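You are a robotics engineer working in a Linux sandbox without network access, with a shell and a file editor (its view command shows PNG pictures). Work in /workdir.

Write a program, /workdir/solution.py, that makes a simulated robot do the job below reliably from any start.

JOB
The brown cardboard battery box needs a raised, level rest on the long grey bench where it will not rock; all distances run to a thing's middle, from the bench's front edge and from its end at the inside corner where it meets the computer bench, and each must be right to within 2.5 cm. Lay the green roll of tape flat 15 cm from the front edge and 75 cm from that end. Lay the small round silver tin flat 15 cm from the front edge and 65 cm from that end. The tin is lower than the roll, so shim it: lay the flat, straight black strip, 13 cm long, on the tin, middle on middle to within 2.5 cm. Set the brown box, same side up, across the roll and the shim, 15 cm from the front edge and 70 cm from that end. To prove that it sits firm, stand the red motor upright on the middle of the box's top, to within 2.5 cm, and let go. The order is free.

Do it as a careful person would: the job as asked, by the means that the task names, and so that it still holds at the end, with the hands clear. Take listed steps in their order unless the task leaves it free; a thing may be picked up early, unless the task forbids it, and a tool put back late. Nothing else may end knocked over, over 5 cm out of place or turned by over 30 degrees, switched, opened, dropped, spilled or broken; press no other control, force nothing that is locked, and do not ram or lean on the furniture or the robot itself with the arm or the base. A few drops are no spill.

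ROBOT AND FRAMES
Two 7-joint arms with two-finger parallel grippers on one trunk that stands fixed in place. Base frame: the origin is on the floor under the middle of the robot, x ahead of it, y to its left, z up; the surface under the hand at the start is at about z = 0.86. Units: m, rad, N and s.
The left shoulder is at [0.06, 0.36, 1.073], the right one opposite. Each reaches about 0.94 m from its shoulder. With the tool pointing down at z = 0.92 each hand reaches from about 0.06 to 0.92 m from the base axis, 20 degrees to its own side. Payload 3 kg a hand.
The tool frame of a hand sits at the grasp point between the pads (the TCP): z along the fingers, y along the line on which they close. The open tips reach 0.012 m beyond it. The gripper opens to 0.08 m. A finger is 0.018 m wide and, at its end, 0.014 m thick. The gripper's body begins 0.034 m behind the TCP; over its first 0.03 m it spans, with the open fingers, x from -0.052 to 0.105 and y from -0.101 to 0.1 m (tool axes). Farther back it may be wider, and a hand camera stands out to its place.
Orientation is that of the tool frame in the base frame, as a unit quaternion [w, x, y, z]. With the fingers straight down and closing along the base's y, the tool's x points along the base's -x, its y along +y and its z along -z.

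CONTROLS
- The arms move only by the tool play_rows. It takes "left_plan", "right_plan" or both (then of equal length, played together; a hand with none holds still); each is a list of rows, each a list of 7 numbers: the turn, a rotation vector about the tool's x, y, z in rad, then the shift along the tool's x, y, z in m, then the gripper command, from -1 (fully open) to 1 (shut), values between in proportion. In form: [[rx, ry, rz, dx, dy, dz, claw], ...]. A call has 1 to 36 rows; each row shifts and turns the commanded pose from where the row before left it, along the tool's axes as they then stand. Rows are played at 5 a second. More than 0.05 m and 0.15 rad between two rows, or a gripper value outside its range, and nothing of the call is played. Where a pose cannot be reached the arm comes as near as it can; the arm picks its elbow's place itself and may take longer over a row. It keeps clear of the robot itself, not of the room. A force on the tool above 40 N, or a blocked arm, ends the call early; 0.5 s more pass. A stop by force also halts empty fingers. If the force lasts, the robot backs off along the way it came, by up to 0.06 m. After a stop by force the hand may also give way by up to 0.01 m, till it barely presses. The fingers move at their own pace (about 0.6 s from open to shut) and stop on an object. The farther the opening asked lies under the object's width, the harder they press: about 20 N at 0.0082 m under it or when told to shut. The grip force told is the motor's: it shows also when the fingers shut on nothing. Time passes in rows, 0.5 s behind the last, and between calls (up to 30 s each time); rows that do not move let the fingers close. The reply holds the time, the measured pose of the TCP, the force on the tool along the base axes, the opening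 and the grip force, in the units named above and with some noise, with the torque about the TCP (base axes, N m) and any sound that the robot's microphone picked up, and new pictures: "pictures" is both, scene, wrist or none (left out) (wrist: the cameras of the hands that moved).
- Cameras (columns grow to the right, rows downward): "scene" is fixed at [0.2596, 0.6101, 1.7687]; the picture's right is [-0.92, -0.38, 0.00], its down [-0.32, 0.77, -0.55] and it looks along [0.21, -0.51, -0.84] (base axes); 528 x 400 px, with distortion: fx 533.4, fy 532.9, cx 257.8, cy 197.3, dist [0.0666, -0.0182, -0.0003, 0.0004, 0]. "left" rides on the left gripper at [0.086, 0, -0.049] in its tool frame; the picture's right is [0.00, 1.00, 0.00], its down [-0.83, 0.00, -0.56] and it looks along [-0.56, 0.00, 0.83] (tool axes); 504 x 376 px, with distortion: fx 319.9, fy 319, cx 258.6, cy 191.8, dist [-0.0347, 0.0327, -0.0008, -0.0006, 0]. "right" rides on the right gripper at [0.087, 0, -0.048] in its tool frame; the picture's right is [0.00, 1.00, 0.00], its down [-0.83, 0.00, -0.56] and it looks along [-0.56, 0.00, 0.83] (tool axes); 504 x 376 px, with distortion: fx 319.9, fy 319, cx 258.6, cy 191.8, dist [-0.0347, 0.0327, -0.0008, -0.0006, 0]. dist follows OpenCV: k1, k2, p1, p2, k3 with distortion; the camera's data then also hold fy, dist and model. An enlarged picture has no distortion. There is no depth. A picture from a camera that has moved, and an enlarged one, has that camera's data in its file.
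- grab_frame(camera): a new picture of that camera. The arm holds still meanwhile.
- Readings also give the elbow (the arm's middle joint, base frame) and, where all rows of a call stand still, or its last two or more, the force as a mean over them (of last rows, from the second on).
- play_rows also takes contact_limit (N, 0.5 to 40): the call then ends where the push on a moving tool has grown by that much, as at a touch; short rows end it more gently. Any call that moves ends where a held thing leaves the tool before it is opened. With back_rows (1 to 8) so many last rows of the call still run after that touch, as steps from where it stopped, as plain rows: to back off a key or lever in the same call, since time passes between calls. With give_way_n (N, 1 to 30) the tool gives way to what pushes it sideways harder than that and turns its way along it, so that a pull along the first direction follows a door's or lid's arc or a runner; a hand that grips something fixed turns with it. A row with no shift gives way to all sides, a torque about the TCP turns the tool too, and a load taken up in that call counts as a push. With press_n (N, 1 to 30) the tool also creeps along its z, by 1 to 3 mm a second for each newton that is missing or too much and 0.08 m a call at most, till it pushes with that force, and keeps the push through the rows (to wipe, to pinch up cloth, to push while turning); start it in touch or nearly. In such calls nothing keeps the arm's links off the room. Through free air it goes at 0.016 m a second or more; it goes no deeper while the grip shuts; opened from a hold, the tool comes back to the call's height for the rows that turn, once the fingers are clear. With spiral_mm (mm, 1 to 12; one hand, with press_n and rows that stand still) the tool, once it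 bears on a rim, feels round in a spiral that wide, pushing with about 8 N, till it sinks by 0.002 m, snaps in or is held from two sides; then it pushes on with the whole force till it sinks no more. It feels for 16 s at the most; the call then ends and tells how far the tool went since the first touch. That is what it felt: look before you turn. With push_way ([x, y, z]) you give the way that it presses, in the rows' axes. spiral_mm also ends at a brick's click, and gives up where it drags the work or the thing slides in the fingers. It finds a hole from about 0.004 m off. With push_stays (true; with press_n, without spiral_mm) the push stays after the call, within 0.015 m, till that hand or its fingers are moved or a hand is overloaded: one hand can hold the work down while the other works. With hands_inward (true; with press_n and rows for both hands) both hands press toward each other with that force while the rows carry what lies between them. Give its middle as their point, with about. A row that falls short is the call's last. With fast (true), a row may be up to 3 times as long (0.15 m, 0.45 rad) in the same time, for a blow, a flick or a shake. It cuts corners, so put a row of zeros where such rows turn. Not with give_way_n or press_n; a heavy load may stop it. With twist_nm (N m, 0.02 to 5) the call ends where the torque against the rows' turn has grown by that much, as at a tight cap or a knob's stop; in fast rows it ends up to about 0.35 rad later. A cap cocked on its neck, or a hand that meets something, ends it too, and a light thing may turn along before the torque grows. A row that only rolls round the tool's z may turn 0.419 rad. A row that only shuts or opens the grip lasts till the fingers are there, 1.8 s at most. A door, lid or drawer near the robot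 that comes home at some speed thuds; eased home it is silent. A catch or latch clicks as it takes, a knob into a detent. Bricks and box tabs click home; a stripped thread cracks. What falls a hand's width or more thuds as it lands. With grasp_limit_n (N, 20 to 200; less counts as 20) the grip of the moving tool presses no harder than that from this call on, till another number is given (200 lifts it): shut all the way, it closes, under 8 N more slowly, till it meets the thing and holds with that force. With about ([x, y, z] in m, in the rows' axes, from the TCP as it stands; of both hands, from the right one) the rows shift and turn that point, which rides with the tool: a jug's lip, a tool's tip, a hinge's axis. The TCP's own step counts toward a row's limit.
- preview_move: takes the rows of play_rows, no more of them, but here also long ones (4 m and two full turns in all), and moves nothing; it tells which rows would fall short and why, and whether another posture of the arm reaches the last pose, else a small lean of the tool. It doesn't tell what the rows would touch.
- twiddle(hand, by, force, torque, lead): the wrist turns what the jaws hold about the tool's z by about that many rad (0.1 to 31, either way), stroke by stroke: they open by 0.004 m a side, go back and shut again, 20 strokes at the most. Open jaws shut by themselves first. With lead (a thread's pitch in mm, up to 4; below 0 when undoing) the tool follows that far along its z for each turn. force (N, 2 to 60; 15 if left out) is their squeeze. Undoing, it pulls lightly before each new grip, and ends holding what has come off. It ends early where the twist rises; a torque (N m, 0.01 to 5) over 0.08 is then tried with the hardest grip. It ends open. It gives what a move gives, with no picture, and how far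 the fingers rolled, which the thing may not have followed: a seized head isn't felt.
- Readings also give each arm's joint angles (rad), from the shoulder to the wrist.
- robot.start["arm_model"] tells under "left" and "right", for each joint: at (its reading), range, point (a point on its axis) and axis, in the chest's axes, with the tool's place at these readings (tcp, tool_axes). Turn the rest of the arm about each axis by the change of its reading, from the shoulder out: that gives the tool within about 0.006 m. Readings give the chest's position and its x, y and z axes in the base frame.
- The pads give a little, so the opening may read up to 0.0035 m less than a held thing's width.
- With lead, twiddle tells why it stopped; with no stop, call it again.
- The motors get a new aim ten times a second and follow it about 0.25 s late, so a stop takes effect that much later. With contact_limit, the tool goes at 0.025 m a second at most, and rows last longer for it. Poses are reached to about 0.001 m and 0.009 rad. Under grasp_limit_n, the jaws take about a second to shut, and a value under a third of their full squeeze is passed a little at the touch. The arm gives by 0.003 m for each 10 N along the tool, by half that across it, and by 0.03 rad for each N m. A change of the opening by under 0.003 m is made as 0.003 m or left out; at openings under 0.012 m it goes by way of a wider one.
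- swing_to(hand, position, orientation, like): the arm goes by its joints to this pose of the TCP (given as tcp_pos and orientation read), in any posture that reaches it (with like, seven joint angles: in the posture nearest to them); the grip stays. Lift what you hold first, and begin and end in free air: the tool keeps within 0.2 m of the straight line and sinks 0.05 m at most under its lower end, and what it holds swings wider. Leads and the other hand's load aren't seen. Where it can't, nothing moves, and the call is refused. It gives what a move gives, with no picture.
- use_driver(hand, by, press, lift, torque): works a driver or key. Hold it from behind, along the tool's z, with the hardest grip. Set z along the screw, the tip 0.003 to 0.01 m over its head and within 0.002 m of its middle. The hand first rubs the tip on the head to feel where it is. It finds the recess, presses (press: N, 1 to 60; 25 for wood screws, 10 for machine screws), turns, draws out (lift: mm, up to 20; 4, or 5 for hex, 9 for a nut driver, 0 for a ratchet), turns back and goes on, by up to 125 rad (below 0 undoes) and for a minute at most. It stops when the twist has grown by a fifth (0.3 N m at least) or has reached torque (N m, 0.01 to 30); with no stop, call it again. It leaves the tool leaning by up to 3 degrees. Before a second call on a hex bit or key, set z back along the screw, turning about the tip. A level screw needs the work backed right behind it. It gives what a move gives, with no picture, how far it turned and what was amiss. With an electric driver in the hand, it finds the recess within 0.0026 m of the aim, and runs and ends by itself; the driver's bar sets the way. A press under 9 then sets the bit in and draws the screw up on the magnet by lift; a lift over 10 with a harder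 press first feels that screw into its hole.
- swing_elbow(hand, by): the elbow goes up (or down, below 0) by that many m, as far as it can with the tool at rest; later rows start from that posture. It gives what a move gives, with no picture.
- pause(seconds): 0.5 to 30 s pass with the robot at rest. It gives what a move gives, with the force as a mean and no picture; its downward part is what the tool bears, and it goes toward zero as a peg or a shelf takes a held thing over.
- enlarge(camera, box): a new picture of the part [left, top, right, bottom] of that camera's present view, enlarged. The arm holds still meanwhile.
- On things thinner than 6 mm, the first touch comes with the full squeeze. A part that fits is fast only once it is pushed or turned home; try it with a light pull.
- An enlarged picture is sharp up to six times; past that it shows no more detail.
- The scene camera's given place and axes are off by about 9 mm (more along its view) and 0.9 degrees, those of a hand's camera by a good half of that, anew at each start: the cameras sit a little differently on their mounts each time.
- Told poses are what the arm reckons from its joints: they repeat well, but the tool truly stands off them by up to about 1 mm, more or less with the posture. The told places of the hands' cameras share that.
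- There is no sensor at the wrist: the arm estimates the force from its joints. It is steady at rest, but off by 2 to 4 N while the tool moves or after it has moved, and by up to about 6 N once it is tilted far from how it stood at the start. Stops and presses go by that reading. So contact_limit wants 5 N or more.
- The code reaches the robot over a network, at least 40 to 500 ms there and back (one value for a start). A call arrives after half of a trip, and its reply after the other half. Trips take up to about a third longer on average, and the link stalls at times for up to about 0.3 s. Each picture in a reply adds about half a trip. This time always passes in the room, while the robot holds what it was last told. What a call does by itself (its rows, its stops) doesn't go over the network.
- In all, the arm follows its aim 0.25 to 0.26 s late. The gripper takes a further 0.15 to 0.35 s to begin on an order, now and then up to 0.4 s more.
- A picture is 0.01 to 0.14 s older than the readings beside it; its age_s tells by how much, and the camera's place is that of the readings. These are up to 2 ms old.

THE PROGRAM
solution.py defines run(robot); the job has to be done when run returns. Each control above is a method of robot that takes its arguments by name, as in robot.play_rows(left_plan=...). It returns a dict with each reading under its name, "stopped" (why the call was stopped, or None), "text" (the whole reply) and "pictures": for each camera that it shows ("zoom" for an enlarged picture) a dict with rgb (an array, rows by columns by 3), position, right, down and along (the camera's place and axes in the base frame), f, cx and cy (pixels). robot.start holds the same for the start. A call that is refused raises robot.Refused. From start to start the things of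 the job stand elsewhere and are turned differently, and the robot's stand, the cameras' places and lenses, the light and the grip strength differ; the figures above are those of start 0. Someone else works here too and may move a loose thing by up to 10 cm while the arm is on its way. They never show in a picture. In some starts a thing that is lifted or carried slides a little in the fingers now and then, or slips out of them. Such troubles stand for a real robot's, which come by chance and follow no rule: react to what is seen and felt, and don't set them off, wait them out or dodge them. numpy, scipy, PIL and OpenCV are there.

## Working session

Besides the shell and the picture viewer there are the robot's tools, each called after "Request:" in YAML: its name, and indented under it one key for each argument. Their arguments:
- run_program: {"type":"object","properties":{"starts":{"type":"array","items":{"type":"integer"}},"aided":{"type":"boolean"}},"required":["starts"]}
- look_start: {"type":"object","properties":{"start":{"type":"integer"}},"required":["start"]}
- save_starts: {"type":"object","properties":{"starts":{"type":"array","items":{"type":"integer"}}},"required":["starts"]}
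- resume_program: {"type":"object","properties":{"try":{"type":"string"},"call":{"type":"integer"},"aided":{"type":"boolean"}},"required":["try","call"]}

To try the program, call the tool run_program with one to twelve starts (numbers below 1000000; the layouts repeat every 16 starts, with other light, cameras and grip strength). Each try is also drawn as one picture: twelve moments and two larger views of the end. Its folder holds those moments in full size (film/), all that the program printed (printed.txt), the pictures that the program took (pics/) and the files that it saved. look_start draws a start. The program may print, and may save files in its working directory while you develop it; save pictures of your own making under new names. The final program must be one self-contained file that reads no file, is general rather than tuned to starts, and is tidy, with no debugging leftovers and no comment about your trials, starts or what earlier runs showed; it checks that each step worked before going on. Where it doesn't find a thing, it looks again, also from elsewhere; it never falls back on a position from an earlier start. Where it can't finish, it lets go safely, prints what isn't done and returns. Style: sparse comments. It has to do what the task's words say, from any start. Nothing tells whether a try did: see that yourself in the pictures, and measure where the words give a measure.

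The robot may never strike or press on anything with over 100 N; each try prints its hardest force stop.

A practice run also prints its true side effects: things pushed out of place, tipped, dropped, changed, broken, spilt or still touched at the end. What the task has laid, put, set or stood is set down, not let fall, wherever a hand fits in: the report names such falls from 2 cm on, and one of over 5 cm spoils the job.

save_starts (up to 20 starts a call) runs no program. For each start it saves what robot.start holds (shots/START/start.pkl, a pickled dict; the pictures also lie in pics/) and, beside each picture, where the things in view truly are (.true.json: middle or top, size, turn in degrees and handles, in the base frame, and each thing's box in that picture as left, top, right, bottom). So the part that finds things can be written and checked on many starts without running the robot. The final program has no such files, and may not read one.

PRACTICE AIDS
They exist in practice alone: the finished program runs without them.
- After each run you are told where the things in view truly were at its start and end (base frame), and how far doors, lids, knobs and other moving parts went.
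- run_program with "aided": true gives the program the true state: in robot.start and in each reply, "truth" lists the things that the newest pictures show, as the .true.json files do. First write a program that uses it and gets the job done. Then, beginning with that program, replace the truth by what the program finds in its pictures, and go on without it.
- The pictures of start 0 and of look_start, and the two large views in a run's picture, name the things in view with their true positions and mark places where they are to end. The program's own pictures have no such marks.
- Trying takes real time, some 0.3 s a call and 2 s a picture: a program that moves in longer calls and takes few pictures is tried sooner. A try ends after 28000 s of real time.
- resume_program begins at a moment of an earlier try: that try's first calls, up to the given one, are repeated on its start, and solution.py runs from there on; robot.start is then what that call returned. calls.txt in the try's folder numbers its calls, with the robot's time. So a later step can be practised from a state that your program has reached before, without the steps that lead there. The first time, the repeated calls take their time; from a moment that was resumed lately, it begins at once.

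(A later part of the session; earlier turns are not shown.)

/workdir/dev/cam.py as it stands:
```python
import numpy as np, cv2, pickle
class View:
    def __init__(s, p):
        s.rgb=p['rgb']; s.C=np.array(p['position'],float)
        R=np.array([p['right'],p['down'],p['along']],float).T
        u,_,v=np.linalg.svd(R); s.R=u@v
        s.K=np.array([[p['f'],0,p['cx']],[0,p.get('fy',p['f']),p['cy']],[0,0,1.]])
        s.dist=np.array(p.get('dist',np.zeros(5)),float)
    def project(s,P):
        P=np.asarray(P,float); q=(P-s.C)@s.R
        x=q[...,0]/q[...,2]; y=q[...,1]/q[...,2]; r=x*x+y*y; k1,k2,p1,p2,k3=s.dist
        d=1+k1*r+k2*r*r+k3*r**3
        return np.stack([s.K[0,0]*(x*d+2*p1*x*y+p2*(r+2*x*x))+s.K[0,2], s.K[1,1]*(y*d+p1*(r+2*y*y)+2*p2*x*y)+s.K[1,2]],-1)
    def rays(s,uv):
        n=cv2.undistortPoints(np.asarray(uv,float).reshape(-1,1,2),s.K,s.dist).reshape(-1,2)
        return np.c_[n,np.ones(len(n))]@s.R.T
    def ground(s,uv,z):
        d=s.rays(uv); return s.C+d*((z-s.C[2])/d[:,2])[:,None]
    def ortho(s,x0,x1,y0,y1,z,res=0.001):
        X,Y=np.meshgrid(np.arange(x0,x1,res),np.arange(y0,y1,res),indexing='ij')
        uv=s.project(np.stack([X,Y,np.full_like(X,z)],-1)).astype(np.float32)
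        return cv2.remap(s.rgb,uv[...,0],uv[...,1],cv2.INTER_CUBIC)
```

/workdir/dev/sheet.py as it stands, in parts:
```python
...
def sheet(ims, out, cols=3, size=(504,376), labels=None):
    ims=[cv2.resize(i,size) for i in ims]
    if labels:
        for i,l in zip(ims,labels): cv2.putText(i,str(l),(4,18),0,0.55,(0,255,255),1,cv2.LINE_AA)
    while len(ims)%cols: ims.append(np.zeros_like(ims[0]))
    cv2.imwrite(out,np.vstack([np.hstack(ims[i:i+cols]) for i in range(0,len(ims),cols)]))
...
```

View /workdir/runs/006_start14/film.png

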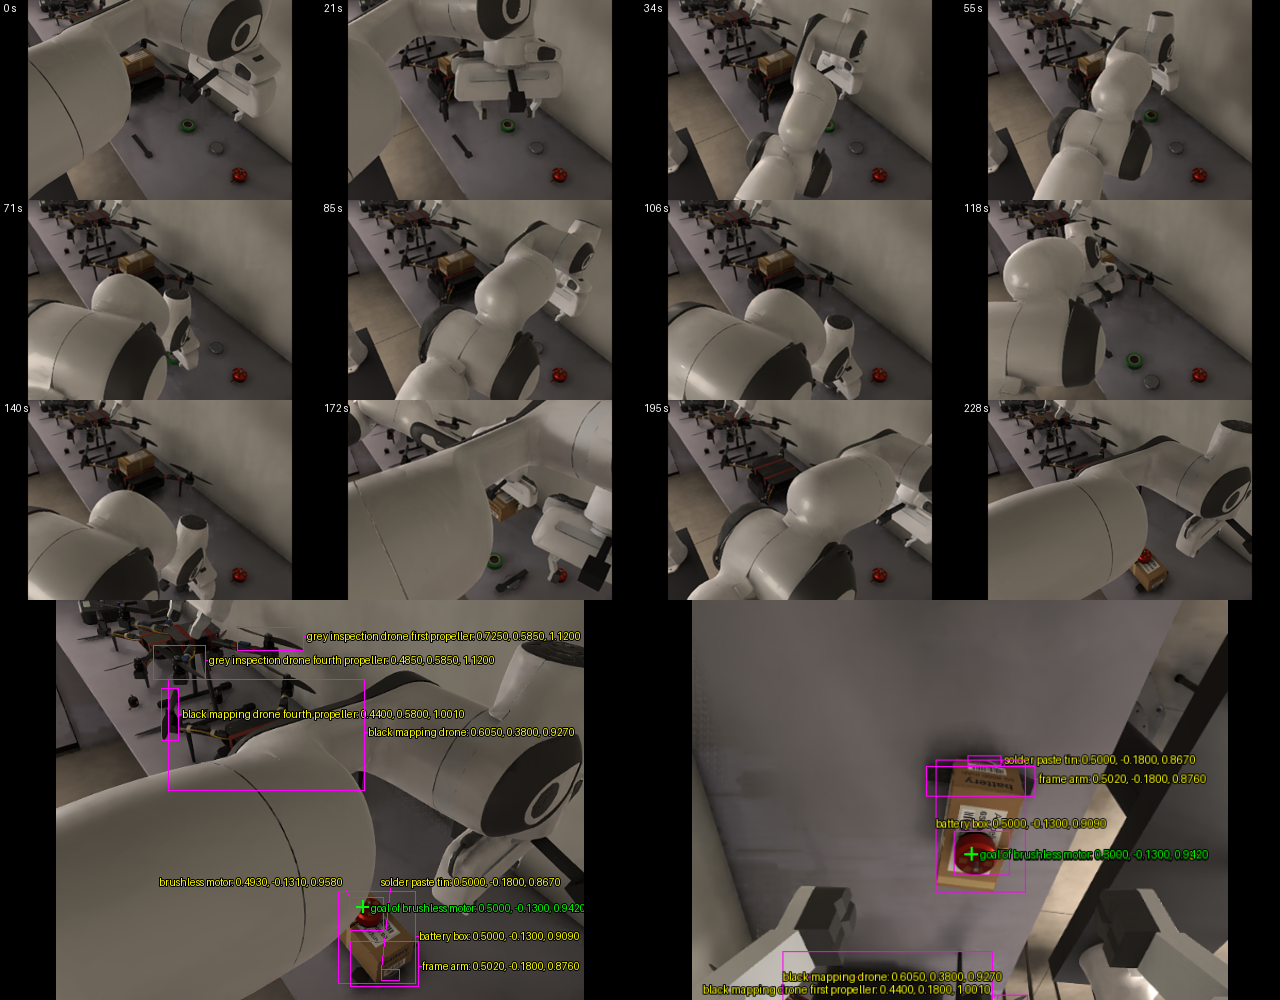

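```bash
cd /workdir; cat > dev/ba.py <<'E'
import sys; sys.path.insert(0,'dev')
from cam import *
from scipy.optimize import least_squares
from scipy.spatial.transform import Rotation as Rot
import itertools, time
def feats(v):
    g=cv2.cvtColor(v.rgb,cv2.COLOR_RGB2GRAY).astype(np.float32)
    g=(255*(g/255)**0.6).astype(np.uint8)
    m=np.full(g.shape,255,np.uint8); m[262:,:170]=0; m[262:,345:]=0
    k,d=cv2.SIFT_create(nfeatures=900,contrastThreshold=0.015,enable_precise_upscale=True).detectAndCompute(g,m)
    uv=np.array([p.pt for p in k]); n=cv2.undistortPoints(uv.reshape(-1,1,2),v.K,v.dist).reshape(-1,2)
    n=np.c_[n,np.ones(len(n))]
    d=np.sqrt(d/d.sum(1,keepdims=True))
    return n/np.linalg.norm(n,axis=1,keepdims=True),d,np.array([p.size for p in k])
def calibrate(views,verbose=False):
    F=[feats(v) for v in views]; pairs=[]
    for i,j in itertools.combinations(range(len(views)),2):
        s=F[i][1]@F[j][1].T; b=s.argmax(1); top=-np.partition(-s,1,axis=1)[:,:2]; dd=np.sqrt(np.maximum(2-2*top,0))
        ok=(s.argmax(0)[b]==np.arange(len(b)))&(dd[:,0]<0.8*dd[:,1])
        for a in np.flatnonzero(ok): pairs.append((i,j,*F[i][0][a],*F[j][0][b[a]],F[i][2][a]))
    P=np.array(pairs); I=P[:,0].astype(int); J=P[:,1].astype(int)
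    Cs=np.array([v.C for v in views]); Rs=np.array([v.R for v in views])
    def geo(x):
        R=Rs@Rot.from_rotvec(x[3:6]).as_matrix(); C=Cs+Rs@x[:3]+x[6:].reshape(-1,3)
        a=np.einsum('nij,nj->ni',R[I],P[:,2:5]); b=np.einsum('nij,nj->ni',R[J],P[:,5:8]); t=C[J]-C[I]
        e=np.einsum('ni,ni->n',np.cross(a,b),t)/np.sqrt((np.cross(a,t)**2).sum(1)+(np.cross(b,t)**2).sum(1))
        n=np.cross(a,b); s=np.einsum('ni,ni->n',np.cross(t,b),n)/(n*n).sum(1)
        return e*320,C[I]+a*s[:,None],s
    x=np.zeros(6+3*len(views)); sig=np.r_[[0.004]*3,[0.006]*3,[0.0004]*(3*len(views))]
    for gate,sc in [(12,3),(3,1),(1.2,0.5)]:
        e,X,s=geo(x); ok=(abs(e)<gate)&(s>0.08)&(X[:,2]>0.5)
        r=least_squares(lambda x:np.r_[geo(x)[0][ok]/sc,x/sig],x,loss='soft_l1',x_scale=sig); x=r.x
    cov=np.linalg.inv(r.jac.T@r.jac)
    if verbose: print('n',ok.sum(),'of',len(ok),'rms %.2f'%geo(x)[0][ok].std(),'t',(x[:3]*1000).round(1),'r',np.degrees(x[3:6]).round(2),'sd',(np.sqrt(np.diag(cov))[:3]*1000).round(1))
    return x[:6],geo(x)[1][ok]
def fix(v,x):
    v.C=v.C+v.R@x[:3]; v.R=v.R@Rot.from_rotvec(x[3:]).as_matrix(); return v
if __name__=='__main__':
  for s in [0,1,4,5,7,12,13,14]:
    L=pickle.load(open(f'runs/006_start{s}/log.pkl','rb'))
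    for h,sets in [('left',[['L1','L2','L3'],['start','L1','L2','L3','L4','battery box near']]),('right',[['R1','R2','R3','R4'],['start','R1','R2','R3','R4','R5']])]:
        for names in sets:
            print(s,h,end=' '); calibrate([View(e['pictures'][h]) for e in L if e['name'] in names],True)
E
time python3 dev/ba.py
```

```text
0 left n 122 of 192 rms 0.42 t [-1.3 -1.3  0.5] r [0.13 0.21 0.23] sd [1.3 1.1 3.7]
0 left n 440 of 704 rms 0.41 t [-1.8 -2.5  6.9] r [-0.13  0.25  0.23] sd [0.6 0.9 1. ]
0 right n 68 of 135 rms 0.35 t [3.7 6.2 3.1] r [-0.06  0.41  0.12] sd [1.2 2.6 1.7]
0 right n 291 of 455 rms 0.37 t [2.9 7.4 3.4] r [0.03 0.51 0.14] sd [0.7 0.8 1. ]
1 left n 68 of 149 rms 0.38 t [ 3.4 -0.1 -1.2] r [-0.13  0.51 -0.03] sd [1.3 1.2 3.9]
1 left n 316 of 620 rms 0.48 t [ 2.2 -0.4  0.7] r [-0.15  0.61 -0.23] sd [0.7 0.8 1. ]
1 right n 59 of 159 rms 0.32 t [ 0.4 -2.4 -0. ] r [-0.01  0.26  0.35] sd [1.3 2.3 1.9]
1 right n 300 of 531 rms 0.34 t [2.  0.1 1.6] r [0.24 0.1  0.38] sd [0.6 0.5 1. ]
4 left n 91 of 158 rms 0.42 t [-6.1  4.   0.1] r [-0.17 -0.17  0.17] sd [1.4 1.1 3.7]
4 left n 515 of 799 rms 0.42 t [-6.2  3.2  3.6] r [-0.31 -0.14  0.19] sd [0.6 0.7 0.9]
4 right n 123 of 222 rms 0.33 t [-1.9  0.7 10. ] r [0.05 0.55 0.45] sd [0.6 1.6 1.7]
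4 right n 387 of 608 rms 0.33 t [-1.6  0.2 10.6] r [-0.02  0.54  0.41] sd [0.5 0.7 1. ]
5 left n 105 of 181 rms 0.38 t [ 2.9 -3.3 -0.1] r [ 0.16  0.   -0.12] sd [1.4 1.1 3.7]
5 left n 357 of 831 rms 0.42 t [ 4.  -3.9 -5.2] r [ 0.08 -0.08  0.  ] sd [0.6 0.8 1.2]
5 right n 34 of 96 rms 0.42 t [ 3.4  7.4 -0. ] r [ 0.04  0.03 -0.14] sd [2.  2.5 3.6]
5 right n 172 of 325 rms 0.35 t [4.1 7.2 0.2] r [-0.06 -0.06 -0.15] sd [1.  1.  1.2]
7 left n 133 of 198 rms 0.40 t [ 1.9 -2.1 -0.2] r [-0.1   0.64  0.  ] sd [1.4 1.2 3.6]
7 left n 371 of 586 rms 0.42 t [ 3.1 -1.   2.2] r [0.09 0.47 0.02] sd [0.8 1.  2. ]
7 right n 84 of 175 rms 0.46 t [ 0.8 -0.6  1.4] r [ 0.1  -0.34 -0.39] sd [1.2 2.3 3.7]
7 right n 349 of 564 rms 0.36 t [-0.6 -2.8  7.7] r [-0.33 -0.33 -0.58] sd [0.7 0.7 0.9]
12 left n 56 of 122 rms 0.45 t [-1.4  0.3 -0.6] r [-0.08  0.44  0.04] sd [1.5 1.3 3.8]
12 left n 328 of 644 rms 0.47 t [-1.3  0.2 -0.7] r [-0.1   0.46  0.09] sd [0.7 0.7 1. ]
12 right n 50 of 153 rms 0.36 t [ 1.6  1.9 -6. ] r [-0.21  0.14  0.04] sd [1.4 2.7 2.2]
12 right n 278 of 523 rms 0.30 t [ 2.2  0.3 -5.5] r [-0.51  0.1   0.07] sd [0.7 0.8 1.1]
13 left n 68 of 134 rms 0.32 t [ 0.9 -0.  -0.4] r [-0.2  -0.06 -0.13] sd [1.5 1.7 3.8]
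13 left n 470 of 727 rms 0.39 t [4.9 2.7 3. ] r [-0.07 -0.36  0.01] sd [0.7 0.7 0.9]
13 right n 142 of 258 rms 0.28 t [ 0.2 -3.9  0.4] r [0.03 0.89 0.11] sd [0.8 1.6 1.5]
13 right n 365 of 616 rms 0.30 t [ 0.1 -4.2  0.3] r [0.02 0.89 0.14] sd [0.5 0.7 1.1]
14 left n 50 of 105 rms 0.50 t [ 0.3 -2.1  1.5] r [ 0.2  -0.05  0.16] sd [1.5 1.4 4.2]
14 left n 257 of 514 rms 0.47 t [-0.1 -2.5 -0.9] r [0.18 0.01 0.15] sd [0.8 0.9 1. ]
14 right n 85 of 168 rms 0.26 t [ -2.7   5.  -10.1] r [-0.21 -0.21 -0.31] sd [1.3 2.7 1.8]
14 right n 333 of 559 rms 0.32 t [ -2.5   5.5 -11.1] r [-0.15 -0.22 -0.3 ] sd [0.7 0.8 1. ]
real	0m11.025s
user	0m17.272s
sys	0m1.008s
```

```bash
cd /workdir; cat > t.py <<'E'
import sys; sys.path.insert(0,'dev')
from cam import *; from sheet import sheet
ims=[]
for s,c in [(0,'right'),(7,'left'),(12,'right'),(13,'left')]:
    p=pickle.load(open(f'shots/{s}/start.pkl','rb'))['pictures'][c]['rgb'][266:376,:,::-1]
    ims.append(cv2.resize(np.hstack([p[:,30:160],p[:,360:490]]),None,fx=3,fy=3,interpolation=cv2.INTER_CUBIC))
cv2.imwrite('v.png',np.clip(np.vstack([np.hstack(ims[:2]),np.hstack(ims[2:])])*1.4,0,255).astype(np.uint8))
E
python3 t.py
```

```text
(no output)
```

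View /workdir/v.png

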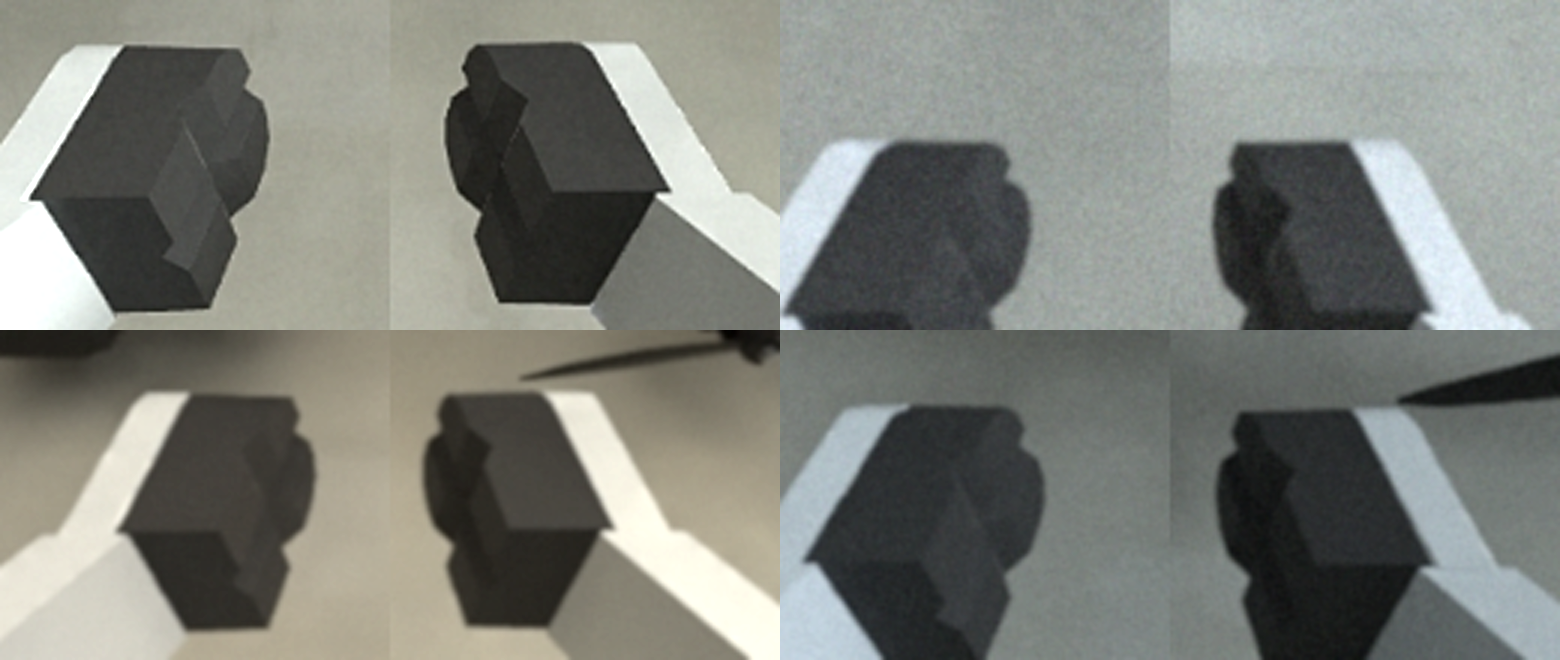

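```bash
cd /workdir; cat > dev/fing.py <<'E'
import sys; sys.path.insert(0,'dev')
from ba import *
from scipy import ndimage as ndi
def finger_marks(grey):
    g=cv2.GaussianBlur(grey.astype(np.float32),(0,0),1.0); H,W=g.shape; out=[]
    gu,gv=cv2.Sobel(g,cv2.CV_32F,1,0),cv2.Sobel(g,cv2.CV_32F,0,1)
    for side in (-1,1):
        U,V=np.meshgrid(np.arange(50,135) if side<0 else np.arange(385,470),np.arange(255,345))
        t=np.arange(6,30,2.)
        seam=np.max([ndi.map_coordinates(side*gu,[V[...,None]+t,U[...,None]+side*k*t],order=1).mean(-1) for k in (0.5,0.58,0.66)],0)
        top=ndi.map_coordinates(-gv,[V[...,None]+0*t,U[...,None]-side*t],order=1).mean(-1)
        i=np.argmax(np.maximum(seam,0)*np.maximum(top,0)); u,v=U.flat[i],V.flat[i]
        o=np.arange(-4,4.01,.25); t=np.arange(6,30.)
        def peak(a):
            a=np.maximum(a-0.5*a.max(1,keepdims=True),0); return (a*o).sum(1)/np.maximum(a.sum(1),1e-9)
        us=u+side*0.58*t+peak(ndi.map_coordinates(side*gu,np.broadcast_arrays(v+t[:,None],u+side*0.58*t[:,None]+o),order=1))
        vs=np.median(v+peak(ndi.map_coordinates(-gv,np.broadcast_arrays(v+o,u-side*t[:18,None]),order=1)))
        out.append([np.polyval(np.polyfit(v+t,us,1),vs),vs])
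    return np.array(out)
def toolpose(st,h):
    q=st[h+'_orientation']; return np.array(st[h+'_tcp_pos']),Rot.from_quat([q[1],q[2],q[3],q[0]]).as_matrix()
if __name__=='__main__':
  D=[]
  for s in [0,1,4,5,7,12,13,14]:
    L=pickle.load(open(f'runs/006_start{s}/log.pkl','rb'))
    for h,names in [('left',['start','L1','L2','L3','L4']),('right',['start','R1','R2','R3','R4','R5'])]:
        E=[e for e in L if e['name'] in names]; vs=[View(e['pictures'][h]) for e in E]
        x,_=calibrate(vs)
        m=finger_marks(np.mean([v.rgb.mean(2) for v in vs[:4]],0)); m0=finger_marks(vs[0].rgb.mean(2))
        rel=np.array([toolpose(e['state'],h)[1].T@(v.C-toolpose(e['state'],h)[0]) for e,v in zip(E,vs)])
        p,R=toolpose(E[1]['state'],h); v=fix(vs[1],x)
        D.append((v,p,R,m))
        if s<5: print(s,h,m.round(1).ravel(),(m0-m).round(1).ravel(),rel[0].round(4),rel[1:].mean(0).round(4),(rel[1:].std(0)*1000).round(2))
  f=lambda q:np.concatenate([(v.project(p+np.array([[q[0],-q[1],q[2]],[q[0],q[1],q[2]]])@R.T)-m).ravel() for v,p,R,m in D])
  r=least_squares(f,[0.009,0.05,0.01],x_scale=0.001); print(r.x); print(r.fun.reshape(-1,4).round(1))
  r=least_squares(lambda q:f([0.009,*q]),[0.05,0.01],x_scale=0.001); print(r.x, r.fun.std())
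E
python3 dev/fing.py
```

```text
0 left [ 77.8 319.6 449.1 318.9] [-0.   0.1 -0.4 -0.3] [ 0.0861 -0.0001 -0.0504] [ 0.0866  0.0001 -0.0499] [0.26 0.22 0.2 ]
0 right [ 69.7 281.3 425.3 280. ] [ 0.2 -0.2 -0.1 -0.2] [ 0.0864  0.0001 -0.0482] [ 0.0867  0.0001 -0.0484] [0.27 0.24 0.27]
1 left [ 78.  294.2 414.  294.4] [ 0.2 -0.2 -0.1 -0.1] [ 0.0862 -0.0003 -0.0504] [ 0.0867 -0.0007 -0.0506] [0.49 0.22 0.13]
1 right [ 80.6 302.2 426.2 299.3] [-0.  -0.2 -0.  -0.1] [ 0.0854  0.0001 -0.049 ] [ 0.0857  0.0002 -0.0492] [0.36 0.38 0.42]
4 left [104.5 285.9 456.5 285.5] [-0.  -0.1 -0.2 -0.2] [ 0.086   0.0001 -0.0502] [ 0.0864  0.0001 -0.0501] [0.16 0.3  0.22]
4 right [ 69.8 310.7 455.1 306.3] [ 0.2 -0.2 -0.1 -0.2] [ 0.0865 -0.0003 -0.0492] [ 0.0863 -0.0004 -0.0487] [0.22 0.54 0.25]
[-0.00129364  0.05588611  0.01627556]
[[  2.   -5.6  -4.3  -6.4]
 [ -2.6   5.4  -2.    5.2]
 [ -0.4   2.6   4.8   3.3]
 [ -5.7   2.7  -1.4   3.3]
 [ -2.2   3.5  -1.5   4.1]
 [  2.6   3.4  -0.2   3.9]
 [ -1.4  -1.6   4.    0.2]
 [ -1.5   4.2  -0.5   6. ]
 [  8.2  -3.5   1.1  -4.3]
 [ -2.2   4.8   2.1   4.9]
 [  1.5   2.2  -0.6   2.5]
 [ -2.5   1.7   2.4   3.4]
 [  2.7   0.8  -0.4   1.6]
 [  2.7  -4.6   1.3  -3.3]
 [  1.7  -6.3   0.6  -6.5]
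 [  1.5 -36.1  -0.2   3.9]]
[0.04922976 0.00862664] 5.906025606787055
```

```bash
cd /workdir; cat > t.py <<'E'
import sys; sys.path.insert(0,'dev')
from cam import *; from sheet import sheet
ims=[];lab=[];row2=[]
for s in [0,1,4,5,7,12,13,14]:
    L=pickle.load(open(f'runs/006_start{s}/log.pkl','rb')); E={e['name']:e for e in L}
    c=[t for t in L[0]['truth'] if t['name']=='black mapping drone'][0]['centre']; ox,oy=c[0]-.455,c[1]-.38
    for n in ['R1','R2']:
        v=View(E[n]['pictures']['right'])
        ims.append(np.clip(v.ortho(0.0+ox,0.40+ox,-1.0+oy,-0.65+oy,0.86,0.0016)[:,:,::-1]*1.6,0,255).astype(np.uint8)); lab.append(f'{s} {n}')
    out=[]
    for h,n,pts in [('right','R4',dict(tape=[.525,.03,.879],red=[.492,-.235,.888],tin=[.52,-.12,.874],strip=[.29,.05,.865],bench=[.4,-.1,.86])),('left','L3',dict(brown=[.525,.385,1.04],label=[.47,.365,1.04],rail=[.43,.332,.98]))]:
        v=View(E[n]['pictures'][h]); im=cv2.GaussianBlur(v.rgb.astype(np.float32),(0,0),1)
        m=np.median(im.reshape(-1,3),0); im*=m.mean()/m
        out.append(f'med{m.round().astype(int)}')
        for k,p in pts.items():
            u,w=v.project(np.add(p,[ox,oy,0])).round().astype(int)
            if 0<=u<504 and 0<=w<376: out.append(f'{k}{im[w,u].round().astype(int)}')
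    print(s,' '.join(out))
sheet(ims,'v.png',8,(219,250),lab)
E
python3 t.py
```

```text
0 med[89 89 88] tape[59 70 58] red[83 25 21] tin[74 76 72] strip[31 32 31] bench[100 100 103] med[66 67 66] brown[76 61 38] label[116 117 107] rail[32 13 11]
1 med[118 119 127] tape[ 95 119  75] red[147  31  24] tin[109 112 109] strip[43 45 45] bench[146 148 152] med[93 91 94] brown[109  88  57] label[163 167 156] rail[111  90  58]
4 med[86 86 84] tape[37 71 36] red[107  28  24] tin[74 76 73] strip[32 33 33] bench[93 94 98] med[68 73 74] brown[85 67 41] label[125 122 107] rail[34 17 15]
5 med[107 104 109] tape[84 86 83] red[68 68 66] tin[86 88 83] strip[64 65 66] bench[127 128 131] med[90 89 91] brown[93 73 44] label[156 158 145] rail[108  85  52]
7 med[88 91 96] tape[48 87 45] red[83 31 13] tin[84 85 81] strip[30 32 32] bench[115 114 118] med[88 87 89] brown[105  85  56] label[161 166 154] rail[157 162 152]
12 med[75 72 68] tape[55 59 54] red[89 16  5] tin[73 75 74] strip[31 32 31] bench[84 85 88] med[86 85 84] label[112 113 104] rail[96 78 49]
13 med[90 88 90] tape[40 73 38] red[99 31 28] tin[80 82 80] strip[31 32 32] bench[104 106 110] med[73 74 77] brown[91 72 45] label[115 117 108] rail[33 15 12]
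14 med[103  93  89] tape[79 79 76] red[97 31 13] tin[79 83 80] strip[49 49 47] bench[119 119 123] med[83 74 68] label[96 98 88] rail[42 19 12]
```

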